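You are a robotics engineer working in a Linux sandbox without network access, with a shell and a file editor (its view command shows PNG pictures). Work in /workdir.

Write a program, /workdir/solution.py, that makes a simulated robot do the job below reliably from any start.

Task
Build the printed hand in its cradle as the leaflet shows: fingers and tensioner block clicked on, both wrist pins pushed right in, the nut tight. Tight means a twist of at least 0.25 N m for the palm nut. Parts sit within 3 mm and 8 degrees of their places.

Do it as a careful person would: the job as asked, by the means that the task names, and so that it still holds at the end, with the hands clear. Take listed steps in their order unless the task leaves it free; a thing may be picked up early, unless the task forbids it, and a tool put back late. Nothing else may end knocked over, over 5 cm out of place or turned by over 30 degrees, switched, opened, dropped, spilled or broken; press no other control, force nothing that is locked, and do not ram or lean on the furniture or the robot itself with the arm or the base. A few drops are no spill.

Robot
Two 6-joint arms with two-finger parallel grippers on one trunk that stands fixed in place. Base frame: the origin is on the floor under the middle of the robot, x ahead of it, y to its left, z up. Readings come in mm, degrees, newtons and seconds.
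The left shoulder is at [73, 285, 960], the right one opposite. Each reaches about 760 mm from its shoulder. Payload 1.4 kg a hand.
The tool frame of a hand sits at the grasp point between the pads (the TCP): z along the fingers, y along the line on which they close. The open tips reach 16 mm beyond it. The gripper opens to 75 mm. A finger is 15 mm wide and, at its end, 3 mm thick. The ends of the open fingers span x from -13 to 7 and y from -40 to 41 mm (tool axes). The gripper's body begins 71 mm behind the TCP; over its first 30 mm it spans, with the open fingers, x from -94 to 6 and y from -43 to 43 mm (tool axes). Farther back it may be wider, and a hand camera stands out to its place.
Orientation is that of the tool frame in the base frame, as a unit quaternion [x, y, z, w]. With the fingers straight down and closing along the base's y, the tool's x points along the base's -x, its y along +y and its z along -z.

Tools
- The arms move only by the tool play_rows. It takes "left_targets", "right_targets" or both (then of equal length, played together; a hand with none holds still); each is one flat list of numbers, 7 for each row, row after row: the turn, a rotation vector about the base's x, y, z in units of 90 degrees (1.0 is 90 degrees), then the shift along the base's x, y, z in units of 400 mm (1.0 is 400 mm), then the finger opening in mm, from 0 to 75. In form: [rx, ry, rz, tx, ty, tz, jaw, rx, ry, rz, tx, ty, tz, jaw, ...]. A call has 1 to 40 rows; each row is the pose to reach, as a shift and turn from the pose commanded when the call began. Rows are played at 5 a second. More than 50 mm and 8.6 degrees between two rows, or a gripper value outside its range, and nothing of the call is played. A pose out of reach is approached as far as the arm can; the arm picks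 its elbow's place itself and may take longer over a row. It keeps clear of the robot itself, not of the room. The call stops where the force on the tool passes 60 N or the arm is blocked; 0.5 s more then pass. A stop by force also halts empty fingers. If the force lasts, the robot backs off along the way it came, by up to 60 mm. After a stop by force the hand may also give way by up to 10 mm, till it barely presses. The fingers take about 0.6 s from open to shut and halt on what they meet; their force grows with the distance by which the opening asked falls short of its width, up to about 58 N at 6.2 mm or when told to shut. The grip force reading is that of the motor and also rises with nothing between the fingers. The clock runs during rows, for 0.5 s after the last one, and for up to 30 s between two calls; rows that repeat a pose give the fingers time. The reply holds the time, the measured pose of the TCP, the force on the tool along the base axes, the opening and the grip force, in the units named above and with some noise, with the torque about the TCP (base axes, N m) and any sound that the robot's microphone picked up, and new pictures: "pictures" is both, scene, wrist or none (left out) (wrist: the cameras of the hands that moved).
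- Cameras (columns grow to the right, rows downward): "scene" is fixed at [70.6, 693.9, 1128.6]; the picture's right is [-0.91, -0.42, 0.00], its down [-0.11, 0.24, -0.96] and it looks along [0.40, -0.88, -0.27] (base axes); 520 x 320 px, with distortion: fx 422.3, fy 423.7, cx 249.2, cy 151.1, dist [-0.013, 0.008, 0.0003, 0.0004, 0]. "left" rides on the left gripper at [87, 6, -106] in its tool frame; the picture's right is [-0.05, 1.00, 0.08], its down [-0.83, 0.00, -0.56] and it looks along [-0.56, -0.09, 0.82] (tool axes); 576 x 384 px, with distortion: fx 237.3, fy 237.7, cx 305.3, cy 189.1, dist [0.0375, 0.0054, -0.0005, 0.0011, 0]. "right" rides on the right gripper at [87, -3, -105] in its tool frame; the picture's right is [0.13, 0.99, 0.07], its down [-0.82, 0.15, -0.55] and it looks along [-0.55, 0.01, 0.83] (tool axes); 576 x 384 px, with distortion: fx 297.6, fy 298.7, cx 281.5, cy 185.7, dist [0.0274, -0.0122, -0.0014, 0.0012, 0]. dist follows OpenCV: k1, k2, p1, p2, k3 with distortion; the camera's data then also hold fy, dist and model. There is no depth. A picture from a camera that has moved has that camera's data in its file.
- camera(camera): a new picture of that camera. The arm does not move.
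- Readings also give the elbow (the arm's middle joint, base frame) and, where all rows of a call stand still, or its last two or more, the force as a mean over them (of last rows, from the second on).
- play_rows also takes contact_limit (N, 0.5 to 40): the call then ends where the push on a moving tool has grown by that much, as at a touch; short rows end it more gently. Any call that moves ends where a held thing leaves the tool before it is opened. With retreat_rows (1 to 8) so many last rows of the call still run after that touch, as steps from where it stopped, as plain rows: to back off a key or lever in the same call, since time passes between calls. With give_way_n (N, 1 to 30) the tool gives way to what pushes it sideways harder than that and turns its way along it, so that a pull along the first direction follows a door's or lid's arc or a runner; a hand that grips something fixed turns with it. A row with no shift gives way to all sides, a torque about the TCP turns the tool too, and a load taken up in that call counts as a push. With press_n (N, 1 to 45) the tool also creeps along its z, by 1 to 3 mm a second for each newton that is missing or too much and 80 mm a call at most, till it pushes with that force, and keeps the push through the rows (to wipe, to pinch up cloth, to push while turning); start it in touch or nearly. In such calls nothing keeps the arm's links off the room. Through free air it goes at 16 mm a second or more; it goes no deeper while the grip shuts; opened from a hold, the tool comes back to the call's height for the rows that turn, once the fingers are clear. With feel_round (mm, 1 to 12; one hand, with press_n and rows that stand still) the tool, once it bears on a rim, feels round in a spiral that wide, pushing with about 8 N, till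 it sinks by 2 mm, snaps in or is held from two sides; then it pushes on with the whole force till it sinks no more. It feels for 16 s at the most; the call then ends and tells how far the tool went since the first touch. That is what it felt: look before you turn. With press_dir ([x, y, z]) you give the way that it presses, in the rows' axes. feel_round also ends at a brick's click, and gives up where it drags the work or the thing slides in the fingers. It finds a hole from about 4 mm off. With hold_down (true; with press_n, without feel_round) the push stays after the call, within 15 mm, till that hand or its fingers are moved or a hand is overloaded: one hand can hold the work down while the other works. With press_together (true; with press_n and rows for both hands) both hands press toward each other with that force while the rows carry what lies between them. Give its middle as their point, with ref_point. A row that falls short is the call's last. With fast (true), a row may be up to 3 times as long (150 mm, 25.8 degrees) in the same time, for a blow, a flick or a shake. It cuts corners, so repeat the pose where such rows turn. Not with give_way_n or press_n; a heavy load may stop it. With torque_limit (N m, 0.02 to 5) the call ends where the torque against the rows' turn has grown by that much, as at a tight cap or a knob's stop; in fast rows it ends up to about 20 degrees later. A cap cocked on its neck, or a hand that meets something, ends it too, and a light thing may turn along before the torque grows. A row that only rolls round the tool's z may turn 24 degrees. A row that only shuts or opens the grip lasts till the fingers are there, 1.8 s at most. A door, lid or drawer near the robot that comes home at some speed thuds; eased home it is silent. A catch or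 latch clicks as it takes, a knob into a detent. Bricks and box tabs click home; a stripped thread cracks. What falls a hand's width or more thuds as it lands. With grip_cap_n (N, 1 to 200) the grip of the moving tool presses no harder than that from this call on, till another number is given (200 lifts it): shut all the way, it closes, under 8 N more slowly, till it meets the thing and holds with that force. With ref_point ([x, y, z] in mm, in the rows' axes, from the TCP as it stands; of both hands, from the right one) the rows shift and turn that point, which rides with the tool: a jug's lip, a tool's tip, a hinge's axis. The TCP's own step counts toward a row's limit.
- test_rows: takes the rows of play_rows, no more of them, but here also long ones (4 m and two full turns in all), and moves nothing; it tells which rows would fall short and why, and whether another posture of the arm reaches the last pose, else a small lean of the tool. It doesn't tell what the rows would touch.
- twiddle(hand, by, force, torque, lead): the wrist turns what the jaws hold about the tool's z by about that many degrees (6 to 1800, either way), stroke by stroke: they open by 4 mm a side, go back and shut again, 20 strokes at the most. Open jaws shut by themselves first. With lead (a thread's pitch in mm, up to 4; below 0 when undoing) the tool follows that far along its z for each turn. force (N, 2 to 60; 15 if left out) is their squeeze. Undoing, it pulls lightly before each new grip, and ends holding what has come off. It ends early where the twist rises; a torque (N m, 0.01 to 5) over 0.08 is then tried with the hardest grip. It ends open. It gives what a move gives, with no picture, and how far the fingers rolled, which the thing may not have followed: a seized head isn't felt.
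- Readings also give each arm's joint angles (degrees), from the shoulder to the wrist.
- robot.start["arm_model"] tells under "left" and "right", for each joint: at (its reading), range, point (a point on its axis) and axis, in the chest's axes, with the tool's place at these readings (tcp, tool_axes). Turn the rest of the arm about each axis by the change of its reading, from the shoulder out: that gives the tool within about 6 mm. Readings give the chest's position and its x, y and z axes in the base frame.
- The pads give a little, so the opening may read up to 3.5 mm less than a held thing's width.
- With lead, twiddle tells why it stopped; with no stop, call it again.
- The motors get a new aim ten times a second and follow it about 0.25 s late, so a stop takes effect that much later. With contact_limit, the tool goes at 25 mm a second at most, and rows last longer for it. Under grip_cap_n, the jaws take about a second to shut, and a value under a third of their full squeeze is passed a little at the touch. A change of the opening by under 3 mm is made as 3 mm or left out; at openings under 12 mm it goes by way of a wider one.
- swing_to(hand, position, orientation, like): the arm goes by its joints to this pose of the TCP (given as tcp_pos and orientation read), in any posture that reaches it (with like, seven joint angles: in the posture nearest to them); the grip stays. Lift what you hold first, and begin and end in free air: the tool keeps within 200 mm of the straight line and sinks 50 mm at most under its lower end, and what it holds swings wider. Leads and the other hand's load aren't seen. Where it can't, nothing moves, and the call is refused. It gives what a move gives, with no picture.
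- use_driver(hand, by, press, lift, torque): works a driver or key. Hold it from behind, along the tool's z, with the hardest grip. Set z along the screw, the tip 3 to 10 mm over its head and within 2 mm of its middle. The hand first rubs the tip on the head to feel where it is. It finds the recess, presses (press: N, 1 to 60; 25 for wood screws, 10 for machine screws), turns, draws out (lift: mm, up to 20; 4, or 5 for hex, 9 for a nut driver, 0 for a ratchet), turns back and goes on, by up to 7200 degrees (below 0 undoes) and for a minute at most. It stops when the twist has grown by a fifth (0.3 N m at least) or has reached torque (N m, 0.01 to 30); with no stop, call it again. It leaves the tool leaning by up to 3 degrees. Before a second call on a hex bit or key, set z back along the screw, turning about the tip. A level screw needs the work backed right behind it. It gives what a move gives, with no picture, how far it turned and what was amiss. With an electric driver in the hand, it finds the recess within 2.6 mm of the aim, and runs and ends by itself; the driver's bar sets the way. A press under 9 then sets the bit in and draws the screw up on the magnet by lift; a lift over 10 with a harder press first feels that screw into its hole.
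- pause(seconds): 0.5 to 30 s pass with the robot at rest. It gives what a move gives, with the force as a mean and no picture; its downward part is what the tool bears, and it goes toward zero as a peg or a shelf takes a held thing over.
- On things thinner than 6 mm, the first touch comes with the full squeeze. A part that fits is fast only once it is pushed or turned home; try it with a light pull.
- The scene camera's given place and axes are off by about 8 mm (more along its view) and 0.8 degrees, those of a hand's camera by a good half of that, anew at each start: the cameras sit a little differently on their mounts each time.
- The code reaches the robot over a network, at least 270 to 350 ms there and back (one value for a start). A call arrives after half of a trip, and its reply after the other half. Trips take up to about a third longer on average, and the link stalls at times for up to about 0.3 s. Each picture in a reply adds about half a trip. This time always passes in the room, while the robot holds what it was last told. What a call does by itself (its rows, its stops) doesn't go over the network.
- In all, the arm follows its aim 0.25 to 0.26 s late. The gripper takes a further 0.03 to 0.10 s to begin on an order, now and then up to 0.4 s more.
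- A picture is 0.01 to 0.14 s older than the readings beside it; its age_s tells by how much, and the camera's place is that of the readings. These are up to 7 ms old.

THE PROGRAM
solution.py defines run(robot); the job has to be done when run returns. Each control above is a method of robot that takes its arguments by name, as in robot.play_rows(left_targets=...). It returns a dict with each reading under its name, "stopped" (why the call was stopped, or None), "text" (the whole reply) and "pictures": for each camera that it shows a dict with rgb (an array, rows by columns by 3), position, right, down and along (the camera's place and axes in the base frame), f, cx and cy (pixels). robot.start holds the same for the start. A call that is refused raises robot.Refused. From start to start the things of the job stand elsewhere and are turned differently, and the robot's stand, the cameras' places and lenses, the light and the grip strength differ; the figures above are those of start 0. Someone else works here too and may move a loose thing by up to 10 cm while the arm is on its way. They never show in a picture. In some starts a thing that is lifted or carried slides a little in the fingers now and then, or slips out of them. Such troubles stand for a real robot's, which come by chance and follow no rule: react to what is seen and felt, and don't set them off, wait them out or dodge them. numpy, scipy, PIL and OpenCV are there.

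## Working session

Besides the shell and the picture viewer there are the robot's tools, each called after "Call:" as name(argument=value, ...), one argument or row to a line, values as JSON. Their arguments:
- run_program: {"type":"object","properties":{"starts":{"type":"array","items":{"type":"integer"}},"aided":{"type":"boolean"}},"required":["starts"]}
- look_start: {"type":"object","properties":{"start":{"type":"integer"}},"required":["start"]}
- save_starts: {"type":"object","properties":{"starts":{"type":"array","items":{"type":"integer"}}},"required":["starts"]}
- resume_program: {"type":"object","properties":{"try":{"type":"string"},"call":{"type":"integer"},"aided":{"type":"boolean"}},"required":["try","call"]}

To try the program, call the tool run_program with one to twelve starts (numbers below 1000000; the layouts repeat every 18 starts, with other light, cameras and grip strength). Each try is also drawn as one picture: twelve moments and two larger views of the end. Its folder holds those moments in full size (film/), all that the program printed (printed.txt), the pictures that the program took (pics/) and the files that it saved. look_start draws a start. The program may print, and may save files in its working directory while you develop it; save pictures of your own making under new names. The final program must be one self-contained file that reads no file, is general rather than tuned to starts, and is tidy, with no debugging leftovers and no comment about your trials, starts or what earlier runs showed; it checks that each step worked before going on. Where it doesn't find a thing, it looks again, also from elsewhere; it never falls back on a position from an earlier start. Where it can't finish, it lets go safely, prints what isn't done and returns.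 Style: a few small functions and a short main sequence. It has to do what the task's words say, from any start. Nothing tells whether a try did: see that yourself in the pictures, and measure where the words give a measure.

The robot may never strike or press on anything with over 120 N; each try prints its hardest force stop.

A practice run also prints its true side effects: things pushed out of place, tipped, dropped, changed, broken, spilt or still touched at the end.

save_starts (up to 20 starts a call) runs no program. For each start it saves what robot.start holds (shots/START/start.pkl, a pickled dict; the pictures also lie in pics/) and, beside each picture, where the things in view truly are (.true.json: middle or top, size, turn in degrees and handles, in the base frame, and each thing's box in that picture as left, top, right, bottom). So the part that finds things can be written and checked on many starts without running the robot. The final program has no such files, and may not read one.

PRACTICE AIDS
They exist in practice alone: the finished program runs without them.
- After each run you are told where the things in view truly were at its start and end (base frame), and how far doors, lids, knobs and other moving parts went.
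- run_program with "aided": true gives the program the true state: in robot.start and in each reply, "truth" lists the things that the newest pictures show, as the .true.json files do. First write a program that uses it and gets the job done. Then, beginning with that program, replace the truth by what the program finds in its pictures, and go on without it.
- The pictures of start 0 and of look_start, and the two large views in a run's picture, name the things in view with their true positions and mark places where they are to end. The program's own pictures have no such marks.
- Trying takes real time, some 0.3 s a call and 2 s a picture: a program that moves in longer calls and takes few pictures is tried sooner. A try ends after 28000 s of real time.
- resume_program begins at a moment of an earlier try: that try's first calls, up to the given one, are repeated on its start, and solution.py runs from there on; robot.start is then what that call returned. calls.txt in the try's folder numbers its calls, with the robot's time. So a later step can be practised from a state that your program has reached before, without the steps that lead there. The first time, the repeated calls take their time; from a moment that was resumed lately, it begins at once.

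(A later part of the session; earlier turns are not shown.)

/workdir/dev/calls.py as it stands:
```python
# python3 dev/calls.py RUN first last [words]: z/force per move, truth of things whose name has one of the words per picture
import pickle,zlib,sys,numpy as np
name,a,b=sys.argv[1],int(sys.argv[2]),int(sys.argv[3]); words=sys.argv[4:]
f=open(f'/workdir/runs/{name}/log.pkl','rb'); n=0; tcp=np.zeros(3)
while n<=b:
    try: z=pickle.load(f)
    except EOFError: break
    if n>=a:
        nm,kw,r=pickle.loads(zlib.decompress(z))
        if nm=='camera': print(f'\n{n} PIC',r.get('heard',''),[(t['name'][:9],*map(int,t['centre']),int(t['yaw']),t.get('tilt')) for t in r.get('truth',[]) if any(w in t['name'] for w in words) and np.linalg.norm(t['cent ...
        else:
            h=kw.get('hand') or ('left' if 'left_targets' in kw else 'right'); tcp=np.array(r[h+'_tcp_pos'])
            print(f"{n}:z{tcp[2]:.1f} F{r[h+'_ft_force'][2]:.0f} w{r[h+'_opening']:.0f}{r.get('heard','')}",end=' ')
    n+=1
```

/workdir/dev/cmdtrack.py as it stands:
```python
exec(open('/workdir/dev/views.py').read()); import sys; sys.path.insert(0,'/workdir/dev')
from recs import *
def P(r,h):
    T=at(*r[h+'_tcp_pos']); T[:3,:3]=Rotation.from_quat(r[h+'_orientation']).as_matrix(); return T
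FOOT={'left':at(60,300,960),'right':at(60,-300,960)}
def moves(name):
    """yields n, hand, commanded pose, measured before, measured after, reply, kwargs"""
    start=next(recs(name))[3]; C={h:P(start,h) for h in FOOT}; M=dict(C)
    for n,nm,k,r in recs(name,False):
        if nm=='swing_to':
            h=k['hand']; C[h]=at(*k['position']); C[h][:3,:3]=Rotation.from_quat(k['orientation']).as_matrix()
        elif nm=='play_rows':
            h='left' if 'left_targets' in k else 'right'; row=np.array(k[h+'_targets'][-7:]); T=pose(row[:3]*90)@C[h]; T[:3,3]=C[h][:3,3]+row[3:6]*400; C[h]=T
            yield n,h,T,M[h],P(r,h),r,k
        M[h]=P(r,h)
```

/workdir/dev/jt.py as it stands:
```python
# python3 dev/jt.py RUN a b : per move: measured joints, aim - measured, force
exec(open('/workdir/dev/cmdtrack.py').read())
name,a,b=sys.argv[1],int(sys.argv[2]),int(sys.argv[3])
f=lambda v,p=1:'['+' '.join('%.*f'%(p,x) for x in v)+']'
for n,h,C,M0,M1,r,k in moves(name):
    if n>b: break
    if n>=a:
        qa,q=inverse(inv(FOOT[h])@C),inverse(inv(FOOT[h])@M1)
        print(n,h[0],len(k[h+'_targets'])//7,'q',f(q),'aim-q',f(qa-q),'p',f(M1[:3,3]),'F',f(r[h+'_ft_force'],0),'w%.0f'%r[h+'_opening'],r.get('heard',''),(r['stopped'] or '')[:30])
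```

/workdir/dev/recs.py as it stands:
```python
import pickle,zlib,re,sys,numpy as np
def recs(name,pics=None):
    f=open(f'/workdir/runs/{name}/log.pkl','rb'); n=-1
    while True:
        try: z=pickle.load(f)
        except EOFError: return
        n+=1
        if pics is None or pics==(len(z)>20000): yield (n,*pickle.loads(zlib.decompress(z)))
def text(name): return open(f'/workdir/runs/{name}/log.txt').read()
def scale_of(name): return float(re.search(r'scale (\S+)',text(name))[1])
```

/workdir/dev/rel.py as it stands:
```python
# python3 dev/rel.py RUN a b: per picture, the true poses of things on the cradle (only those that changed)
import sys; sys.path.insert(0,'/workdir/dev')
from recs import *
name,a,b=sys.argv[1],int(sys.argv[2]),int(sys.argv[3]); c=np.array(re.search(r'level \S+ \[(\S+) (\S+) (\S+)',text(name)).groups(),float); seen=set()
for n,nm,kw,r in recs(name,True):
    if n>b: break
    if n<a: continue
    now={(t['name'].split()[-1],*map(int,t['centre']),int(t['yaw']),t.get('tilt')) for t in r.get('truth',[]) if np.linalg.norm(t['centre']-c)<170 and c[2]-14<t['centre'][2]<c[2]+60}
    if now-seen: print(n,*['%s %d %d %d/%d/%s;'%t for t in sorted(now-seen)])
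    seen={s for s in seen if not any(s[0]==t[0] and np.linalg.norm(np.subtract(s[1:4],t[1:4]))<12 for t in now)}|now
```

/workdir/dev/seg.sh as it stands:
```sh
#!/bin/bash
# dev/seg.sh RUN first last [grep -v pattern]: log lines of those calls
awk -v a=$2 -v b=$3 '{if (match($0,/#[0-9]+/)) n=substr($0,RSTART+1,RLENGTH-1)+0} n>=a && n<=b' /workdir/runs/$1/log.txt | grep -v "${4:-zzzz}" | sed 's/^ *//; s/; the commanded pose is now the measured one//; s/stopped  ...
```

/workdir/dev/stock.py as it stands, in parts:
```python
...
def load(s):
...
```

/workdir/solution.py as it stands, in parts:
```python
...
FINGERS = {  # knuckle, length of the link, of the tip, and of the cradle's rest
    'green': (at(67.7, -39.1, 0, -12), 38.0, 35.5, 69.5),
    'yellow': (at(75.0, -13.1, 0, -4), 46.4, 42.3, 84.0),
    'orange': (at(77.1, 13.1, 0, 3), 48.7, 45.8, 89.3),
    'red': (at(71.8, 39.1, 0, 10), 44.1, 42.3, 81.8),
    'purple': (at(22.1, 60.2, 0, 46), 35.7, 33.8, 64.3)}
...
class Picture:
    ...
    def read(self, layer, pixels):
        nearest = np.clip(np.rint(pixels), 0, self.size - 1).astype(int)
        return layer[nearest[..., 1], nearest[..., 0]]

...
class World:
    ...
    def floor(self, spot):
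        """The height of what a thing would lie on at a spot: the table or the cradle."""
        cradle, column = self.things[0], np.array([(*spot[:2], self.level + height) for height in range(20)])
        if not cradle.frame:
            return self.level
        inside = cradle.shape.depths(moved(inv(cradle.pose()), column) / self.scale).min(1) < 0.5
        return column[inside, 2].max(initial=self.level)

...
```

```bash
cd /workdir && cat > /tmp/o2.py <<'EOF'
import pickle,numpy as np,collections
src=open('/workdir/solution.py').read().split('# ================= development harness')[0]; exec(src)
rows=pickle.load(open('/tmp/overlap.pkl','rb')); T=collections.defaultdict(list); U=collections.defaultdict(list)
for name,n,col,kind,sc,sign,lean,dw,slip,off in rows:
    mid=(FINGERS[col][1]/2-2 if kind=='link' else 17)*sc
    gap=mid-np.interp(lean,(-6,12,24),(8.3,7.4,7))+slip[3]-7.3*sc
    if abs(off[4])<1.3 and off[5]<12: T[int(np.floor(gap))].append(off[5]); U[int(np.floor(gap+off[3]))].append(off[5])
for T in T,U:
  print([(k,len(T[k]),int((np.array(T[k])>5).sum())) for k in sorted(T)])
for kind in 'link','tip':
    print(kind,np.percentile([r[8][3] for r in rows if r[3]==kind],(5,25,50,75,95)),np.percentile([r[8][5] for r in rows if r[3]==kind],(5,25,50,75,95)),np.percentile([r[8][1] for r in rows if r[3]==kind],(5,25,50,75,95)))
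print(np.percentile([r[6] for r in rows],(5,25,50,75,95)))
ok=np.array([r[9] for r in rows if r[9][5]<4.5]); print(np.percentile(ok,(5,50,95),axis=0).round(1))
EOF
python3 /tmp/o2.py
```

```text
[(-3, 6, 6), (-2, 15, 15), (-1, 31, 16), (0, 39, 1), (1, 55, 6), (2, 46, 6), (3, 14, 0), (4, 11, 0), (5, 17, 0), (6, 14, 2), (7, 7, 0), (8, 2, 0)]
[(-4, 1, 1), (-3, 6, 5), (-2, 13, 12), (-1, 17, 9), (0, 46, 9), (1, 52, 9), (2, 42, 2), (3, 27, 1), (4, 14, 2), (5, 15, 1), (6, 12, 1), (7, 12, 0)]
link [-2.3   -1.    -0.5    0.4    1.255] [-1.8 -0.9 -0.3  0.2  1. ] [-0.355  0.1    0.5    0.9    2.755]
tip [-2.42 -0.9  -0.3   0.2   1.  ] [-1.76 -1.   -0.5   0.2   0.92] [-0.4   0.3   0.7   1.2   2.62]
[-0.22114322 11.68748472 17.43318033 24.02492204 34.97924366]
[[-0.7 -1.  -0.6 -1.5 -1.  -0.6]
 [ 0.  -0.2  0.   0.2  0.   1. ]
 [ 0.5  0.4  0.6  1.6  0.5  2.9]]
```

```bash
cd /workdir
cat dev/lows.py | head -30; python3 dev/lows.py 021; python3 dev/lows.py 022; grep LOWER runs/022_start37/log.txt | sed -n '20,50p' | cut -c1-110
```

```text
# python3 dev/lows.py RUNPREFIX.. : lateral offsets at LOWER per part, successes and failures
import sys,re,glob,collections,numpy as np
D=collections.defaultdict(list)
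for p in sys.argv[1:]:
  for f in sorted(glob.glob(f'/workdir/runs/{p}*/log.txt')):
    for m in re.finditer(r'LOWER ([a-z ]+) \[(.*?)\]',open(f).read()): D[m[1]].append((f.split('start')[1].split('/')[0],*map(float,m[2].split())))
for k,v in D.items():
    pin='pin' in k
    ok=[r for r in v if (abs(r[4]) if pin else r[6])<4.5]; bad=[r for r in v if r not in ok]
    a=np.array([r[1:] for r in ok])
    print(f'{k:16s} ok {len(ok)} mean',a.mean(0).round(1) if len(ok) else '','sd',a.std(0)[3:].round(1) if len(ok) else '')
    if bad: print('      bad',' '.join('%s:(%.1f,%.1f|%.0f)'%(r[0],*r[4:]) for r in bad))
palm             ok 6 mean [ 0.  -0.2  0.  -0.2  0.   1.8] sd [0.4 0.3 0.3]
      bad 47:(-1.2,-0.3|6)
green link       ok 6 mean [-0.  -0.5 -0.   0.3 -0.7  1.5] sd [0.5 0.3 1.3]
      bad 48:(-1.3,-1.1|16)
yellow link      ok 9 mean [-0.3 -0.1  0.1 -0.1 -0.5  1.1] sd [0.9 0.3 0.7]
      bad 48:(-3.5,-2.8|14)
orange link      ok 5 mean [-0.  -0.1  0.1 -0.3  0.   1.3] sd [0.7 0.2 0.5]
red link         ok 5 mean [ 0.2 -0.3  0.  -0.3  0.2  1.4] sd [0.7 0.1 0.8]
      bad 38:(-6.1,0.9|17) 38:(-5.8,0.7|17) 38:(-5.2,0.8|16) 38:(-4.7,0.8|17) 38:(-4.2,0.6|16) 38:(-3.6,0.5|16)
purple link      ok 5 mean [ 0.1 -0.3 -0.   0.2  0.2  2. ] sd [0.2 0.3 0.9]
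      bad 38:(-1.1,0.8|10) 38:(-1.5,0.3|11) 38:(-0.1,1.0|9) 38:(-1.6,0.5|11) 38:(-0.3,-1.9|13) 38:(-0.4,0.8|9) 39:(-1.1,0.5|7) 45:(-3.9,2.0|16) 45:(-3.4,1.6|15) 45:(-3.1,1.4|15) 51:(2.0,-0.1|9) 51:(2.0,-0.2|9) 51:(0.7,0.2|10) 51:(1.7,0.3|8) 51:(-0.2,-2.5|15) 51:(1.7,0.8|9)
green tip        ok 9 mean [ 0.  -0.1  0.1  0.4  0.1 -0.3] sd [1.  0.4 1.6]
      bad 45:(0.4,-0.1|5) 51:(-0.2,0.1|14)
yellow tip       ok 3 mean [-0.3 -0.4 -0.4 -0.   0.3  0.6] sd [0.7 0.2 0.2]
      bad 48:(-1.7,-0.4|8) 48:(-2.0,-1.0|6)
orange tip       ok 11 mean [-0.1 -0.   0.2 -0.2  0.   0.9] sd [1.1 0.3 1. ]
red tip          ok 5 mean [-0.  -0.2  0.1  0.4 -0.2  0.9] sd [0.3 0.2 0.6]
tendon bar       ok 5 mean [-0.3  0.2 -0.1 -0.   0.2  0.8] sd [0.5 0.5 0.3]
cover            ok 4 mean [ 0.  -0.2  0.1 -0.1 -0.4  1.8] sd [0.4 0.7 0.4]
      bad 51:(-0.3,-0.9|10)
nut              ok 5 mean [-0.2  0.   0.1  0.  -0.9  1.9] sd [0.6 0.8 1.4]
      bad 48:(-1.1,-0.6|6) 48:(-0.7,-1.7|5) 48:(-2.5,-0.2|7) 48:(-1.4,-1.1|8) 48:(-0.3,0.2|7)
cuff             ok 4 mean [-0.6 -0.2 -0.5 -0.1 -0.4  2.2] sd [0.5 0.7 0.5]
      bad 38:(-1.2,1.8|23) 38:(-5.9,-0.5|7) 38:(-2.7,2.8|22) 38:(-2.5,-2.9|22) 39:(-2.8,0.4|7) 39:(-8.7,0.3|10) 39:(2.6,0.9|21) 39:(0.6,-2.7|23) 39:(-7.2,0.2|8) 39:(2.3,2.9|21)
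first wrist pin  ok 4 mean [ 0.  -0.3 -1.  -0.2  0.4  1.1] sd [0.2 0.3 0.9]
second wrist pin ok 4 mean [-0.2 -0.2  0.6 -0.8 -0.1  0. ] sd [0.5 0.7 0.4]
tensioner block  ok 4 mean [ 0.  -0.2 -0.2 -0.5  0.   1.8] sd [0.7 0.2 0.3]
      bad 39:(-0.7,1.4|10) 39:(-3.1,1.0|10) 39:(-4.4,1.5|10) 39:(-2.3,-1.5|11) 39:(-0.4,-1.7|10) 39:(0.4,0.8|8) 39:(2.3,-0.2|10) 39:(2.1,-0.0|10)
purple tip       ok 4 mean [ 0.3 -0.1 -0.2  0.3  0.1  1.1] sd [0.3 0.2 0.1]
      bad 39:(0.9,-2.7|12)
palm             ok 12 mean [ 0.1 -0.1 -0.  -0.2  0.1  1.8] sd [0.4 0.2 0.3]
      bad 42:(2.6,0.3|8)
green link       ok 18 mean [-0.  -0.7 -0.1  0.4 -0.9  1.1] sd [0.6 0.4 0.7]
      bad 42:(1.4,-0.5|5) 42:(-0.1,-0.4|5) 42:(4.1,2.8|12) 48:(-0.1,-0.9|15) 48:(-1.3,0.5|15) 48:(0.7,2.3|14) 51:(0.0,-0.5|6)
yellow link      ok 14 mean [-0.  -0.4  0.1 -0.1 -0.4  1.3] sd [0.9 0.4 0.8]
orange link      ok 12 mean [ 0.  -0.2  0.2 -0.2  0.1  1.5] sd [0.7 0.3 0.7]
      bad 39:(-1.6,-0.0|9) 43:(-0.5,-0.2|6)
red link         ok 13 mean [-0.1 -0.3 -0.   0.1  0.2  1.3] sd [0.7 0.2 0.6]
purple link      ok 12 mean [ 0.1 -0.2 -0.1  0.5  0.3  2. ] sd [0.5 0.1 1.2]
      bad 37:(2.0,-0.2|7) 37:(0.5,0.3|8) 37:(0.8,0.4|8) 37:(-1.4,0.4|10) 37:(-1.2,0.3|10) 37:(1.7,-0.1|8) 37:(0.9,0.4|7) 37:(0.9,-0.0|7) 37:(0.6,0.3|7) 37:(0.5,0.3|7) 37:(0.7,0.7|7) 37:(0.8,-0.1|7) 38:(-0.4,0.0|10) 38:(1.1,0.4|8) 38:(-0.5,1.1|10) 38:(-1.7,0.2|12) 38:(0.7,0.9|8) 38:(-1.3,0.9|11)
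green tip        ok 17 mean [-0.1 -0.2  0.1  0.4  0.1  0.7] sd [0.6 0.2 0.6]
      bad 37:(4.0,2.9|12) 37:(4.2,4.3|19) 37:(2.5,2.5|20) 37:(3.0,2.8|22) 48:(-2.2,-3.3|13)
yellow tip       ok 12 mean [-0.1 -0.3  0.   0.   0.1  0.5] sd [0.8 0.2 0.5]
      bad 36:(-2.9,0.2|8) 37:(2.3,-1.8|16) 37:(1.0,-2.0|17) 37:(0.5,1.3|16) 37:(2.1,-0.4|17) 37:(1.6,-2.0|17) 37:(0.8,4.3|16) 37:(1.9,-0.5|16) 37:(-3.9,-2.6|15) 37:(1.5,-1.2|17) 37:(-1.5,-2.5|17) 37:(0.9,-2.2|17) 37:(-3.2,-2.0|18) 37:(3.4,-1.5|16) 37:(-0.2,-5.7|15) 37:(-4.1,-2.3|15) 37:(2.4,-3.1|16) 37:(0.7,1.5|15) 37:(4.6,1.4|17) 37:(4.6,-3.7|14) 37:(-0.8,0.5|17) 37:(0.0,0.0|14) 37:(-3.2,-0.7|14) 37:(2.5,-0.2|15) 37:(-1.9,0.0|15) 45:(0.1,0.4|5) 47:(-0.2,0.1|6) 47:(0.6,-3.0|13)
orange tip       ok 14 mean [-0.1 -0.   0.1  0.1  0.1  1.4] sd [1.5 0.3 1.4]
      bad 37:(-2.7,2.3|12) 37:(-1.7,3.4|13) 37:(-4.0,1.7|14) 37:(2.1,-3.5|14) 37:(-0.5,0.2|13) 37:(-1.7,-2.2|14) 37:(-4.3,-1.6|15) 37:(-0.8,-1.3|17) 37:(-0.0,3.4|12) 37:(3.8,-1.6|14) 37:(0.1,2.4|13) 37:(-1.8,-2.7|18) 38:(-1.0,-0.4|6) 38:(-1.0,-0.6|5) 38:(1.5,0.0|8) 38:(2.0,-0.8|8) 38:(1.7,-0.4|9) 38:(-0.9,-0.1|5) 42:(2.1,-0.3|8) 43:(-3.2,-0.6|17) 47:(3.9,0.5|8) 47:(0.2,0.3|6) 48:(0.5,-0.1|9) 51:(1.3,0.9|13)
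red tip          ok 23 mean [-0.  -0.2 -0.1  0.6  0.1  0.8] sd [1.6 0.6 1. ]
      bad 36:(-0.3,0.3|6) 43:(2.2,-0.2|10) 43:(0.3,0.2|8) 43:(2.7,2.7|15) 43:(0.2,0.1|7) 43:(4.5,-0.5|9) 43:(0.4,-0.6|8)
cover            ok 7 mean [ 0.  -0.1 -0.2 -0.2 -0.2  0.8] sd [0.5 0.4 1.7]
      bad 39:(2.3,-0.4|16)
nut              ok 10 mean [-0.4  0.1  0.3 -0.5  0.   0.4] sd [1.1 1.1 1.8]
      bad 48:(-0.4,-1.7|5)
purple tip       ok 8 mean [-0.1  0.1 -0.1 -0.3 -0.   1.3] sd [0.5 0.3 0.6]
      bad 48:(4.8,-3.1|14) 48:(-1.2,0.3|6)
tendon bar       ok 9 mean [ 0.  -0.1  0.1 -0.4  0.3  1.2] sd [1.4 0.4 0.7]
      bad 40:(5.2,-1.0|18) 40:(4.2,1.9|25) 40:(2.9,-2.1|25) 40:(-1.2,0.5|26) 40:(4.9,-1.0|24) 40:(0.2,0.5|17) 48:(-2.0,0.8|24)
cuff             ok 6 mean [-0.7 -0.2 -0.4  0.3 -0.6  1.6] sd [0.7 0.6 1. ]
      bad 39:(-6.3,-0.3|11) 39:(1.3,0.1|24)
first wrist pin  ok 11 mean [ 0.5  0.4 -0.2 -0.9  0.3 -0.3] sd [1.1 0.4 0.7]
      bad 39:(-11.8,0.5|0) 39:(-12.3,-0.1|-0) 39:(-11.4,0.9|1) 39:(-12.3,-1.4|1) 39:(-12.2,-1.2|1) 39:(-13.8,-3.6|-2) 39:(-13.8,-3.0|-2) 39:(-11.7,-0.7|2) 40:(-5.0,1.0|0) 48:(-6.8,-1.3|1) 48:(-12.5,-1.7|-0) 50:(-6.3,0.9|-1) 50:(-5.3,0.4|-1) 50:(-5.5,0.4|-0) 51:(-15.5,0.8|-3) 51:(-12.4,0.1|1) 51:(-6.8,1.0|1) 51:(-13.6,0.0|-0) 51:(-6.2,0.8|1)
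second wrist pin ok 8 mean [ 0.1  0.4  0.5 -1.9 -0.2 -0.2] sd [1.3 0.6 0.5]
tensioner block  ok 5 mean [-0.2 -0.  -0.1 -0.2  0.1  1.8] sd [1.1 0.2 0.7]
  #557 LOWER green tip [0.4 -0.5 0.9 0.7 0.3 0.2] base [-1.6 0.1 -0.6 0.4 -0.5 0.0]
  #646 LOWER green tip [0.2 -0.6 -0.1 -0.3 -0.0 1.2] base [-1.5 0.2 -0.6 0.4 -0.5 0.0]
  #781 LOWER green tip [-0.3 -0.7 1.1 4.2 4.3 19.0] base [-1.6 0.1 -0.6 0.4 -0.5 -0.0]
  #801 LOWER green tip [-0.9 -1.2 0.7 2.5 2.5 19.8] base [-1.5 0.1 -0.6 0.4 -0.5 -0.0]
  #821 LOWER green tip [-0.7 -2.0 0.0 3.0 2.8 21.5] base [-1.5 0.1 -0.6 0.4 -0.5 -0.1]
  #910 LOWER yellow tip [-0.3 -0.4 0.0 2.3 -1.8 16.1] base [-0.7 -0.1 -0.1 0.5 -0.4 -0.0]
  #926 LOWER yellow tip [0.3 0.1 -0.6 1.0 -2.0 16.7] base [-0.7 -0.1 -0.1 0.5 -0.4 -0.0]
  #946 LOWER yellow tip [0.1 0.1 -0.2 0.5 1.3 16.5] base [-0.7 -0.1 -0.1 0.5 -0.4 -0.0]
  #962 LOWER yellow tip [0.2 -0.3 0.2 2.1 -0.4 16.7] base [-0.7 -0.1 -0.1 0.5 -0.4 -0.0]
  #983 LOWER yellow tip [0.2 0.1 -1.0 1.6 -2.0 16.8] base [-0.7 -0.1 -0.1 0.5 -0.4 -0.0]
  #1006 LOWER yellow tip [-0.2 -0.6 1.0 0.8 4.3 16.4] base [-0.7 -0.1 -0.1 0.5 -0.4 -0.0]
  #1050 LOWER yellow tip [-0.3 -0.3 0.3 1.9 -0.5 15.7] base [-0.7 -0.1 -0.1 0.5 -0.4 -0.0]
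  #1065 LOWER yellow tip [-0.0 -0.3 -0.6 -3.9 -2.6 15.4] base [-0.7 -0.1 -0.1 0.5 -0.4 -0.0]
  #1086 LOWER yellow tip [0.5 -0.2 -0.8 1.5 -1.2 17.0] base [-0.7 -0.1 -0.1 0.5 -0.4 -0.0]
  #1102 LOWER yellow tip [0.3 -0.0 -0.5 -1.5 -2.5 17.2] base [-0.7 -0.1 -0.1 0.5 -0.4 -0.0]
  #1122 LOWER yellow tip [0.3 -0.1 -1.5 0.9 -2.2 17.4] base [-0.7 -0.1 -0.1 0.5 -0.4 -0.0]
  #1139 LOWER yellow tip [0.6 0.1 -0.9 -3.2 -2.0 17.7] base [-0.7 -0.1 -0.1 0.5 -0.4 -0.0]
  #1184 LOWER yellow tip [-0.2 -0.9 -0.1 3.4 -1.5 15.9] base [-0.7 -0.1 -0.1 0.5 -0.4 -0.0]
  #1205 LOWER yellow tip [0.2 -0.2 -1.3 -0.2 -5.7 15.1] base [-0.7 -0.1 -0.1 0.5 -0.4 -0.0]
  #1225 LOWER yellow tip [-0.5 -0.1 -0.9 -4.1 -2.3 14.6] base [-0.7 -0.1 -0.1 0.5 -0.4 -0.0]
  #1244 LOWER yellow tip [-0.2 -0.3 -0.1 2.4 -3.1 15.5] base [-0.7 -0.1 -0.1 0.5 -0.4 -0.0]
  #1268 LOWER yellow tip [0.2 0.1 0.3 0.7 1.5 15.4] base [-0.7 -0.1 -0.1 0.5 -0.4 -0.0]
  #1291 LOWER yellow tip [0.2 -0.9 0.1 4.6 1.4 17.3] base [-0.7 -0.1 -0.1 0.5 -0.4 -0.0]
  #1336 LOWER yellow tip [0.0 -0.4 -0.6 4.6 -3.7 14.3] base [-0.7 -0.1 -0.1 0.5 -0.4 -0.0]
  #1357 LOWER yellow tip [-0.2 0.7 -0.8 -0.8 0.5 16.6] base [-0.7 -0.1 -0.1 0.5 -0.4 -0.0]
  #1373 LOWER yellow tip [-0.1 0.1 -0.8 0.0 0.0 14.2] base [-0.7 -0.1 -0.1 0.5 -0.4 -0.0]
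  #1386 LOWER yellow tip [0.2 0.2 0.6 -3.2 -0.7 13.8] base [-0.6 -0.1 -0.1 0.6 -0.4 -0.0]
  #1400 LOWER yellow tip [0.2 -0.4 -0.4 2.5 -0.2 14.7] base [-0.6 -0.1 -0.1 0.6 -0.4 -0.0]
  #1413 LOWER yellow tip [-0.1 -0.1 0.3 -1.9 0.0 15.3] base [-0.6 -0.1 -0.1 0.6 -0.4 -0.0]
  #1626 LOWER orange tip [-0.4 0.2 1.0 -2.7 2.3 12.1] base [-0.1 0.4 -0.8 0.5 0.3 -0.2]
  #1643 LOWER orange tip [-0.1 -0.3 1.1 -1.7 3.4 13.1] base [-0.1 0.4 -0.8 0.5 0.3 -0.2]
```

```bash
cd /workdir && W=150 dev/seg.sh 022_start37 690 790 'press' | head -40; python3 dev/pics.py 022_start37 781 910 1050 1626 -c 2 -s 1
```

```text
#693 confirm True e=0.70 c=0.57 lat 0.1 ray -2.4 rot 0.8 | true [-0.9 1.1 0.1] -83 0
#707 TUG green tip False
green tip: it did not click
#710 t=151 PLAN green tip at [475 -321 761 -6 2] right cost 19 w 14 lean -6  
#712 confirm True e=0.67 c=0.99 lat 0.5 ray -0.9 rot 1.8 | true [-1.0 0.8 0.7] -84 0
#715 confirm True e=0.61 c=0.87 lat 0.3 ray -3.3 rot 1.1 | true [-1.0 0.7 0.3] -84 0
#723 hold w=13.9 e=0.66 c=0.98 lat 0.8 ray -1.5 rot 0.9 [-0.0 0.3 -0.2 -0.5 -0.0 -0.1] | true [-1.4 0.3 0.3] -85 2
#725 hold w=13.9 e=0.63 c=0.96 lat 0.0 ray -1.5 rot 0.7 [0.3 0.4 -0.5 -0.5 0.0 -0.1] | true [-0.9 0.8 -0.4] -85 5
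green tip: the hand was held up
#737 play_rows F=[3.1, -2.2, 1.0] w=13.9 heard: thud
#738 hold w=13.9 e=0.73 c=0.70 lat 0.1 ray -1.7 rot 0.5 [0.3 0.7 -0.3 -0.4 0.0 -0.2] | true [-2.0 1.1 -0.9] -64 2
#746 find green tip 1v 0.55 [378 -584 743 14 0] | true [-2.3 1.0 -0.6] -64 0
#746 t=162 PLAN green tip at [378 -584 743 14 0] right cost 20 w 14 lean 30  
#748 confirm True e=0.79 c=0.49 lat 0.6 ray -0.5 rot 0.5 | true [-1.5 1.1 -0.5] -64 0
#752 confirm True e=0.80 c=0.62 lat 0.4 ray -0.1 rot 0.7 | true [-2.2 1.1 -0.5] -64 0
#762 hold w=13.9 e=0.76 c=0.53 lat 0.5 ray -0.5 rot 0.7 [-0.0 0.4 -0.3 -1.3 -0.2 -1.5] | true [-2.1 0.5 -0.4] -64 0
#764 hold w=13.9 e=0.70 c=0.60 lat 0.1 ray -1.2 rot 0.3 [0.0 0.2 -0.3 -1.2 -0.2 -1.5] | true [-0.5 0.5 -0.1] -85 1
#768 hold w=13.9 e=0.65 c=0.59 lat 0.1 ray -1.2 rot 1.0 [0.1 0.7 -0.3 -1.3 -0.2 -1.6] | true [-0.9 0.4 -0.1] -85 1
#781 hold w=13.9 e=0.70 c=0.58 lat 0.3 ray -1.4 rot 1.5 [0.1 1.2 -0.2 -1.4 -0.2 -1.6] | true [-0.6 0.7 0.6] -84 2
#781 LOWER green tip [-0.3 -0.7 1.1 4.2 4.3 19.0] base [-1.6 0.1 -0.6 0.4 -0.5 -0.0]
#783 hold w=13.9 e=0.71 c=0.19 lat 0.8 ray -1.1 rot 4.5 [-0.1 5.3 0.2 -2.5 -0.3 -2.0] | true [-0.7 -0.1 -0.6] -84 4
#788 hold w=13.9 e=0.76 c=0.12 lat 0.1 ray -1.0 rot 1.1 [-0.1 5.9 0.1 -2.6 -0.3 -2.0] | true [-0.6 0.5 -0.4] -85 1
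4 (768, 1152, 3)
```

View /workdir/v/a.png

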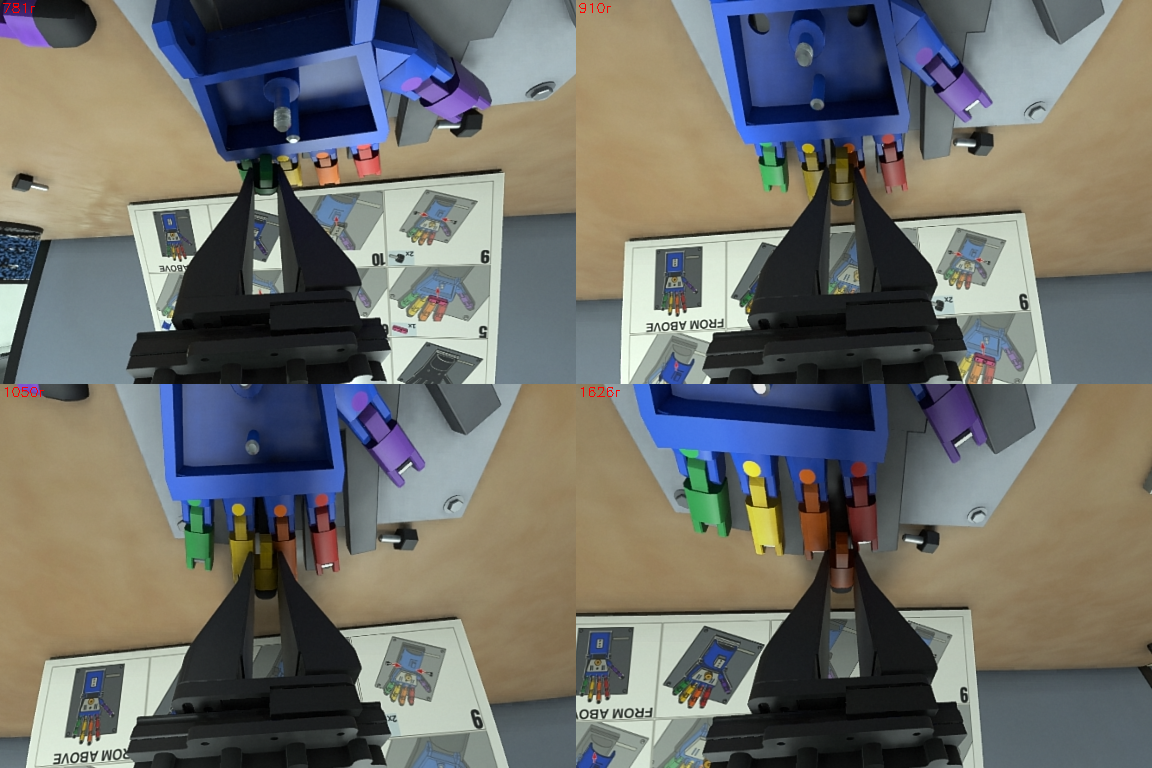

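```bash
cd /workdir && W=150 dev/seg.sh 022_start37 646 707 'confirm' | head -30; python3 dev/rel.py 022_start37 640 726 | cut -c1-260 | head -40; python3 dev/calls.py 022_start37 694 724 | cut -c1-300
```

```text
#646 hold w=13.9 e=0.60 c=0.10 lat 1.0 ray -2.7 rot 3.2 [-0.3 -1.3 0.4 0.0 -0.3 -0.1] | true [-0.9 0.3 -0.2] -84 2
#646 LOWER green tip [0.2 -0.6 -0.1 -0.3 -0.0 1.2] base [-1.5 0.2 -0.6 0.4 -0.5 0.0]
#647 press 12 [-1 0 13] [0.05 -0.04 0.06] [-0.3 -0.1 -0.1 2.8 1.4 0.4] slant 0.00
#648 press 22 [1 1 17] [0.06 -0.11 0.00] [-0.4 0.6 0.2 5.2 0.3 0.8] slant 0.00
#649 press 32 [-2 2 24] [0.09 -0.04 0.03] [-0.2 0.8 0.2 7.1 -0.6 2.9] slant 0.16
#654 RESULT green tip e=0.66 c=0.69 lat 2.9 ray -3.2 rot 1.6 [0.0 0.1 1.0 1.1 -0.3 0.1] | true [-2.3 0.4 1.6] -83 0
#654 BRIDGE right [-66.4 3.6 2.4] [2 39 81 60 -7 -78]
#667 press 20 [5 -1 16] [0.00 0.39 0.02] [-1.0 -0.1 0.2 0.4 6.5 3.0] slant 0.00
#668 press 37 [16 4 30] [0.29 0.26 0.01] [-2.7 0.3 4.2 8.4 11.5 8.4] slant 0.24
#669 play_rows F=[2.7, -0.7, 6.7] w=63.9 row 19 (right hand): the arm was blocked (hand on something outside)
#670 press 54 [-2 0 1] [0.04 -0.01 -0.03] [0.1 -0.9 4.9 5.4 2.2 -0.7] slant 0.24
#672 BRIDGE right [-66.4 3.6 2.4] [2 39 82 60 -7 -77]
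#681 press 20 [6 -1 18] [0.06 0.51 0.02] [-1.3 -0.3 0.3 1.0 7.1 3.6] slant 0.00
#682 press 37 [13 5 28] [0.07 -0.97 0.15] [-3.0 0.5 4.5 8.5 15.5 8.0] slant 0.24
#683 play_rows F=[-0.2, -0.9, 3.6] w=64.2 row 19 (right hand): the arm was blocked (hand on something outside)
#684 press 54 [-2 0 1] [0.00 -0.03 0.01] [-0.6 1.8 0.8 8.1 6.0 0.2] slant 0.24
#686 t=146 PLAN green tip at [475 -319 761 -4 2] right cost 6 w 14 lean 30  
#707 TUG green tip False
green tip: it did not click
646 link 401 -218 769/-84/0; link 455 -239 769/-83/0; link 457 -318 769/-85/0; link 464 -291 769/-84/0; link 464 -264 769/-85/0; palm 398 -275 778/-84/0; pin 498 -200 750/-92/90; tip 223 -268 750/76/0; tip 419 -398 750/-61/0; tip 485 -321 770/-84/2;
654 link 401 -219 769/-84/0; link 455 -240 769/-83/0; link 457 -318 769/-84/0; link 464 -265 769/-85/0; palm 399 -275 778/-84/0; tip 486 -321 770/-83/0;
675 link 401 -219 769/-83/0; link 454 -239 769/-83/0; link 458 -317 769/-84/0; link 464 -264 769/-84/0; link 465 -291 769/-83/0; palm 399 -275 778/-83/0; tip 487 -319 770/-82/0;
688 link 455 -239 769/-83/0; link 457 -318 769/-84/0; link 465 -291 769/-84/0; tip 486 -320 770/-83/0;
701 link 401 -219 769/-84/0; link 455 -240 769/-83/0; link 464 -265 769/-84/0; palm 399 -275 778/-84/0; tip 486 -321 776/-83/1;
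707 link 457 -318 769/-85/0; link 464 -291 769/-84/0; link 464 -265 769/-85/0; palm 398 -275 778/-84/0; tip 486 -321 770/-84/0;
723 link 412 -225 777/-85/17; link 464 -244 793/-84/17; link 465 -322 807/-86/16; link 472 -295 804/-85/17; link 473 -269 800/-86/17; palm 407 -279 795/-85/17; tip 493 -324 817/-85/2;
725 link 426 -228 777/-86/21; link 476 -323 814/-87/21; link 477 -247 796/-86/21; link 484 -297 810/-86/21; link 485 -271 804/-87/21; palm 419 -281 797/-86/21;
694:z778.2 F2 w26 695:z779.3 F-1 w26 696:z779.7 F1 w14 697:z791.9 F-3 w14 698:z789.0 F2 w14 699:z784.4 F1 w14 700:z786.1 F-3 w14 
701 PIC  []
702:z777.9 F7 w14 703:z778.3 F4 w14 704:z777.6 F1 w20 705:z829.0 F-2 w20 706:z830.2 F-0 w75 
707 PIC  []
708:z830.2 F-1 w75 709:z854.8 F-3 w75 710:z854.6 F-2 w75 711:z838.2 F-1 w75 
712 PIC  []
713:z834.7 F1 w26 714:z798.3 F-2 w26 
715 PIC  []
716:z797.5 F-0 w26 717:z780.9 F1 w26 718:z780.5 F1 w26 719:z779.2 F-2 w26 720:z780.5 F-1 w26 721:z781.7 F0 w14 722:z828.0 F-3 w14 
723 PIC  []
724:z836.7 F-3 w14 
```

```bash
cd /workdir && cat dev/pins.py | head -30; python3 dev/pins.py 022_start50 1130 1400 | cut -c1-200 | head -70
```

```text
# python3 dev/pins.py RUN a b : truth of pins/cuff/palm per picture, in the cradle's frame
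import sys; sys.path.insert(0,'/workdir/dev')
from recs import *
name,a,b=sys.argv[1],int(sys.argv[2]),int(sys.argv[3]); g=np.array(re.search(r'level \S+ \[(\S+) (\S+) (\S+) (\S+)',text(name)).groups(),float); c=g[:3]; e=np.exp(-1j*np.radians(g[3]))
for n,nm,kw,r in recs(name,True):
    if n>b: break
    if n<a: continue
    out=[]
    for t in r.get('truth',[]):
        w=t['name'].split()[-1]; d=t['centre']-c; z=(d[0]+1j*d[1])*e
        if w in ('pin','cuff','palm') and np.linalg.norm(d)<130: out.append((w,z.imag,'%s %.0f %.1f %.0f/%s'%(w,z.real,z.imag,d[2],t.get('tilt') if w=='pin' else '%.0f,%s'%(t['yaw'],t.get('tilt')))))
    print(n,' | '.join(o[2] for o in sorted(out)))
1130 cuff -63 -0.2 26/-92,0 | palm 23 8.8 19/-93,0 | pin -22 -91.8 -9/94 | pin -22 -36.8 15/90
1135 cuff -63 -0.2 26/-92,0 | palm 23 8.8 19/-93,0 | pin -22 -91.8 -9/94 | pin -22 -34.8 14/95
1137 cuff -63 -0.2 26/-92,0 | palm 23 8.8 19/-93,0 | pin -22 -91.8 -9/94 | pin -22 -34.8 14/95
1140 cuff -63 -0.2 26/-92,0 | palm 23 8.8 19/-93,0 | pin -22 -91.8 -9/94 | pin -22 -34.8 14/95
1144 cuff -63 -0.2 26/-92,0 | palm 23 8.8 19/-93,0 | pin -23 -91.9 40/93 | pin -22 -34.8 14/95
1147 cuff -63 -0.2 26/-92,0 | palm 23 8.8 19/-93,0 | pin -22 -34.8 14/95 | pin -24 55.2 58/92
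1150 cuff -63 -0.2 26/-92,0 | palm 23 8.8 19/-93,0 | pin -22 -34.8 14/95 | pin -22 58.3 16/90
1160 cuff -63 -1.2 26/-93,0 | palm 23 7.8 19/-92,0 | pin -23 -37.8 14/97 | pin -22 32.2 14/90
1165 cuff -63 -1.2 26/-93,0 | palm 23 7.8 19/-92,0 | pin -23 -38.8 14/97 | pin -22 33.2 14/95
1168 cuff -63 -1.2 26/-93,0 | palm 23 7.8 19/-92,0 | pin -23 -38.8 14/97 | pin -22 33.2 14/95
1174 cuff -63 -1.2 26/-93,0 | palm 23 7.8 19/-92,0 | pin -23 -38.8 14/97 | pin -22 33.2 14/95
1180 cuff -64 -0.2 26/-92,0 | palm 23 8.8 19/-93,0 | pin -23 -35.8 14/96 | pin -22 35.2 14/96
1183 cuff -64 -0.2 26/-92,0 | palm 23 8.8 19/-93,0 | pin -23 -35.8 14/96 | pin -22 35.2 14/96
1186 cuff -64 -0.2 26/-92,0 | palm 23 8.8 19/-93,0 | pin -23 -35.8 14/96 | pin -22 35.2 14/96
1189 cuff -64 -0.2 26/-92,0 | palm 23 8.8 19/-93,0 | pin -23 -35.8 14/96 | pin -22 35.2 14/96
1193 cuff -64 -0.2 26/-92,0 | palm 23 8.8 19/-93,0 | pin -23 -35.8 14/96
1206 cuff -64 -0.2 26/-92,0 | palm 23 8.8 19/-93,0 | pin -23 -35.8 14/96
1208 cuff -64 -0.2 26/-92,0 | palm 23 8.8 19/-93,0 | pin -23 -35.8 14/96 | pin -22 35.2 14/96
1213 cuff -64 -0.2 26/-92,0 | palm 23 8.8 19/-93,0 | pin -23 -35.8 14/96 | pin -22 35.2 14/96
1223 cuff -62 -1.2 26/-92,0 | palm 23 8.8 19/-92,0 | pin -21 -40.7 13/100 | pin -20 39.3 13/102
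1233 cuff -63 -0.2 26/-92,0 | palm 23 8.8 19/-92,0 | pin -36 -86.3 -4/90 | pin -19 95.4 -4/90
1235 cuff -63 -0.2 26/-92,0 | palm 23 8.8 19/-92,0 | pin -36 -86.3 -4/90 | pin -19 95.4 -4/90
1239 cuff -63 -0.2 26/-92,0 | palm 23 8.8 19/-92,0 | pin -36 -86.3 -4/90 | pin -19 95.4 -4/90
1245 cuff -63 -0.2 26/-92,0 | palm 23 8.8 19/-92,0 | pin -36 -86.3 -4/90 | pin -19 95.4 -4/90
1248 cuff -63 -0.2 26/-92,0 | palm 23 8.8 19/-92,0 | pin -36 -86.3 -4/90
1251 cuff -63 -0.2 26/-92,0 | palm 23 8.8 19/-92,0 | pin -36 -86.3 -4/90
1258 cuff -63 -0.2 26/-92,0 | palm 23 8.8 19/-92,0 | pin -36 -86.3 -4/90
1260 cuff -63 -0.2 26/-92,0 | palm 23 8.8 19/-92,0 | pin -36 -86.3 -4/90 | pin -19 95.4 -4/90
1264 cuff -63 -0.2 26/-92,0 | palm 23 8.8 19/-92,0 | pin -36 -86.3 -4/90 | pin -19 95.4 -4/90
1269 cuff -63 -0.2 26/-92,0 | palm 23 8.8 19/-92,0 | pin -36 -85.3 45/90 | pin -19 95.4 -4/90
1271 cuff -63 -0.2 26/-92,0 | palm 23 8.8 19/-92,0
1278 cuff -63 -0.2 26/-92,0 | palm 23 8.8 19/-92,0
1282 cuff -63 -0.2 26/-92,0 | palm 23 8.8 19/-92,0
1292 cuff -63 -0.2 26/-92,0 | palm 23 8.8 19/-92,0
1295 cuff -63 -0.2 26/-92,0 | palm 23 8.8 19/-92,0 | pin -23 -56.8 56/90
1298 cuff -63 -0.2 26/-92,0 | palm 23 8.8 19/-92,0 | pin -21 -58.8 13/90
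1310 cuff -64 -0.2 26/-92,0 | palm 23 8.8 19/-92,0 | pin -23 -36.8 15/89
1315 cuff -64 -0.2 26/-92,0 | palm 23 8.8 19/-92,0 | pin -22 -36.8 14/96
1317 cuff -64 -0.2 26/-92,0 | palm 23 8.8 19/-92,0 | pin -22 -36.8 14/96 | pin -19 95.4 -4/90
1320 cuff -64 -0.2 26/-92,0 | palm 23 8.8 19/-92,0 | pin -22 -36.8 14/96 | pin -18 95.4 -4/90
1324 cuff -64 -0.2 26/-92,0 | palm 23 8.8 19/-92,0 | pin -22 -36.8 14/96 | pin -18 95.4 -4/90
1327 cuff -64 -0.2 26/-92,0 | palm 23 8.8 19/-92,0 | pin -22 -36.8 14/96 | pin -18 95.4 -4/90
1335 cuff -64 -0.2 26/-92,0 | palm 23 8.8 19/-92,0 | pin -22 -36.8 14/96 | pin -18 95.4 -4/90
1337 cuff -64 -0.2 26/-92,0 | palm 23 8.8 19/-92,0 | pin -22 -36.8 14/96 | pin -18 95.4 -4/90
1341 cuff -64 -0.2 26/-92,0 | palm 23 8.8 19/-92,0 | pin -22 -36.8 14/96 | pin -18 95.4 -4/90
1348 cuff -64 -0.2 26/-92,0 | palm 23 8.8 19/-92,0 | pin -22 -36.8 14/96 | pin -16 96.5 49/90
1351 cuff -64 -0.2 26/-92,0 | palm 23 8.8 19/-92,0 | pin -22 -36.8 14/96
1359 cuff -64 -0.2 26/-92,0 | palm 23 8.8 19/-92,0 | pin -22 -36.8 14/96
1363 cuff -64 -0.2 26/-92,0 | palm 23 8.8 19/-92,0 | pin -22 -36.8 14/96
1373 cuff -64 -0.2 26/-92,0 | palm 23 8.8 19/-92,0 | pin -22 -36.8 14/96
1375 cuff -64 -0.2 26/-92,0 | palm 23 8.8 19/-92,0 | pin -22 -36.8 14/96 | pin -22 55.3 55/91
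1378 cuff -64 -0.2 26/-92,0 | palm 23 8.8 19/-92,0 | pin -22 -36.8 14/96 | pin -22 56.3 13/90
1391 cuff -63 -1.2 26/-92,0 | palm 23 8.8 19/-92,0 | pin -23 -38.8 14/97 | pin -22 33.2 15/89
1396 cuff -64 -1.2 26/-92,0 | palm 23 8.8 19/-92,0 | pin -23 -38.8 14/96 | pin -22 33.2 14/96
1398 cuff -64 -1.2 26/-92,0 | palm 23 8.8 19/-92,0 | pin -23 -38.8 14/96 | pin -22 33.2 14/96
```

```bash
cd /workdir && python3 dev/jt.py 022_start50 1207 1232 | cut -d' ' -f1,3,11- | cut -c1-150; W=150 dev/seg.sh 022_start50 1205 1233; for s in "022_start39 1560 1612" "022_start48 1335 1375" "022_start45 1560 1600" "022_start51 1380 1420"; do echo $s; python3 dev/pins.py $s | awk '{k=$0; sub(/^[0-9]+/,"",k); if (k!=p) print; p=k}' | tail -4| cut -c1-150; done
```

```text
1207 14 aim-q [-0.3 0.3 0.2 0.0 -0.0 0.0] p [388.7 215.2 877.8] F [0 -1 1] w24  
1209 4 aim-q [-0.4 0.6 0.4 -0.7 -0.0 -0.1] p [381.2 214.3 831.8] F [2 -0 0] w24  
1210 1 aim-q [-0.2 -0.5 0.3 -0.5 -0.1 -0.2] p [386.0 212.6 842.4] F [3 -0 -2] w24  
1211 1 aim-q [0.1 0.6 0.2 -0.5 0.0 -0.0] p [383.2 213.7 836.4] F [-0 1 2] w24  
1212 1 aim-q [0.1 -0.8 0.0 -0.3 0.2 0.3] p [384.9 214.0 839.0] F [-1 0 -1] w24  
1214 1 aim-q [-0.1 0.7 0.1 -0.4 -0.3 0.2] p [384.0 213.2 832.1] F [-1 1 2] w24  
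1215 1 aim-q [-0.1 -0.3 -0.2 -0.3 -0.1 0.1] p [384.4 214.3 832.3] F [0 1 -1] w24  
1216 1 aim-q [-0.0 -0.6 -0.2 -0.2 0.2 0.0] p [385.6 213.2 834.0] F [0 1 -1] w24  
1217 1 aim-q [-0.0 0.1 -0.1 0.0 0.3 0.1] p [385.5 213.6 833.5] F [-1 1 0] w24  
1218 1 aim-q [-0.1 0.4 -0.1 -0.0 0.2 -0.1] p [383.6 213.9 833.1] F [-1 1 -0] w24  
1219 1 aim-q [-0.1 0.6 -0.2 -0.0 0.2 -0.0] p [385.0 213.4 831.4] F [0 1 1] w24  
1220 1 aim-q [-0.0 1.1 0.4 -0.4 0.0 0.1] p [385.7 212.4 830.7] F [-2 0 4] w24  
1221 1 aim-q [-0.0 1.5 0.7 -1.2 0.0 0.3] p [385.1 213.0 829.6] F [-1 1 9] w24  
1222 4 aim-q [0.1 1.7 0.8 1.8 -0.0 0.4] p [382.4 212.5 823.3] F [0 -0 6] w24  
1224 4 aim-q [0.1 3.2 2.8 5.2 0.8 0.1] p [381.1 211.5 821.8] F [-1 0 14] w24  
1225 4 aim-q [0.0 4.0 3.8 10.1 0.7 0.1] p [376.8 213.0 819.1] F [1 -1 18] w24  
1226 4 aim-q [0.1 5.3 4.4 10.9 0.5 0.2] p [374.6 213.7 815.5] F [-0 0 22] w24  
1227 4 aim-q [0.4 6.3 4.0 6.1 0.1 0.2] p [380.2 213.4 815.9] F [-4 2 27] w24  
1228 4 aim-q [0.4 8.0 5.0 8.1 -0.0 0.2] p [378.2 213.4 813.3] F [-5 -1 36] w24 snap 
1229 6 aim-q [0.1 -0.6 -0.7 0.7 0.3 0.3] p [382.7 212.4 824.4] F [-0 0 -2] w24  
1230 3 aim-q [0.2 -0.5 -0.6 0.2 0.4 0.2] p [381.7 212.4 825.0] F [-1 1 -2] w31  
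1231 5 aim-q [0.1 -0.4 -0.4 0.0 0.1 0.2] p [381.5 212.7 878.4] F [-0 0 -2] w31  
1232 3 aim-q [0.0 -0.2 -0.4 -0.1 0.1 0.2] p [381.2 213.0 878.9] F [0 -0 -1] w75  
#1206 hold w=24.0 e=0.68 c=0.15 lat 2.5 ray 2.2 rot 1.4 [-1.0 -0.0 0.4 1.7 -0.1 1.1] 
#1208 hold w=24.0 e=0.68 c=0.24 lat 0.1 ray 3.2 rot 0.6 [-1.2 -0.4 0.3 1.7 -0.2 1.3] 
#1213 hold w=24.0 e=0.71 c=0.22 lat 0.1 ray 2.7 rot 0.1 [-1.2 -0.4 0.2 1.6 -0.2 1.5] 
#1223 hold w=24.0 e=0.75 c=0.21 lat 0.1 ray 0.5 rot 0.2 [-1.3 -0.5 0.2 1.6 -0.2 1.5] 
#1223 LOWER tensioner block [-0.2 0.2 0.6 -2.1 0.2 2.8] base [-0.0 -0.2 0.1 0.6 -0.6 0.1]
#1224 press 12 [-1 0 14] [0.01 -0.05 -0.01] [0.2 0.4 0.2 1.8 -1.0 0.7] slant 0.00
#1225 press 22 [1 -1 18] [0.02 -0.11 -0.03] [0.2 1.1 0.1 6.9 0.4 0.9] slant 0.00
#1226 press 32 [-0 0 22] [-0.05 -0.23 0.04] [-0.0 1.9 0.2 10.5 1.1 2.9] slant 0.08
#1227 press 43 [-4 2 27] [-0.08 -0.12 -0.06] [-0.2 0.6 -0.1 5.5 1.0 5.3] slant 0.24
#1228 play_rows F=[-5.3, -0.8, 35.9] w=24.0 heard: snap
#1228 press 54 [-5 -1 36] [0.10 0.00 0.11] [-0.1 1.1 0.1 8.5 1.0 6.6] slant 0.24 SNAP
#1233 RESULT tensioner block e=0.81 c=0.36 lat 1.6 ray -1.9 rot 0.4 [-0.0 0.1 0.2 0.2 -0.3 0.0] 
#1233 FAST tensioner block True real=3128
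022_start39 1560 1612
1582 cuff -61 -1.3 24/-94,0 | palm 23 8.7 17/-94,0 | pin -21 -36.5 12/97 | pin -21 32.6 12/96
1597 cuff -60 -2.2 24/-94,0 | palm 23 8.7 17/-94,0 | pin -19 -37.4 12/97 | pin -20 32.7 12/96
1603 cuff -61 -1.3 24/-94,0 | palm 23 8.7 17/-94,0 | pin -20 -39.5 11/103 | pin -22 35.6 11/97
1612 cuff -61 -1.3 24/-94,0 | palm 23 8.7 17/-94,0 | pin -20 -39.5 11/103
022_start48 1335 1375
1345 cuff -66 -0.1 25/-84,0 | palm 24 9.5 18/-85,0 | pin -23 -36.8 12/96 | pin -22 37.5 12/95
1352 cuff -65 -0.2 25/-84,0 | palm 24 9.5 18/-85,0 | pin -21 -38.0 12/96 | pin -21 38.4 12/97
1360 cuff -66 -0.1 25/-84,0 | palm 24 9.5 18/-85,0 | pin -23 -39.8 12/98 | pin -23 39.6 11/99
1366 cuff -66 -1.1 25/-84,0 | palm 24 9.5 18/-85,0 | pin -23 -43.9 11/102 | pin -30 83.6 -1/180
022_start45 1560 1600
1565 cuff -63 0.9 26/-91,0 | palm 21 10.4 19/-91,0 | pin -23 -34.4 13/96 | pin -23 35.6 14/96
1571 cuff -63 0.9 26/-91,0 | palm 21 10.4 19/-91,0 | pin -22 -34.4 13/96 | pin -23 35.6 14/95
1579 cuff -62 0.9 26/-91,0 | palm 21 10.4 19/-91,0 | pin -21 -35.4 13/97 | pin -22 35.6 14/96
1585 cuff -63 0.9 26/-91,0 | palm 21 10.4 19/-91,0 | pin -8 -73.1 -3/90 | pin -24 99.6 -3/90
022_start51 1380 1420
1384 cuff -71 -0.2 27/-90,0 | palm 26 10.5 19/-91,0 | pin -24 -38.4 13/96 | pin -25 38.6 13/95
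1414 cuff -71 -1.2 27/-91,0 | palm 26 10.5 19/-91,0 | pin -24 -40.4 13/96 | pin -25 39.6 13/96
```

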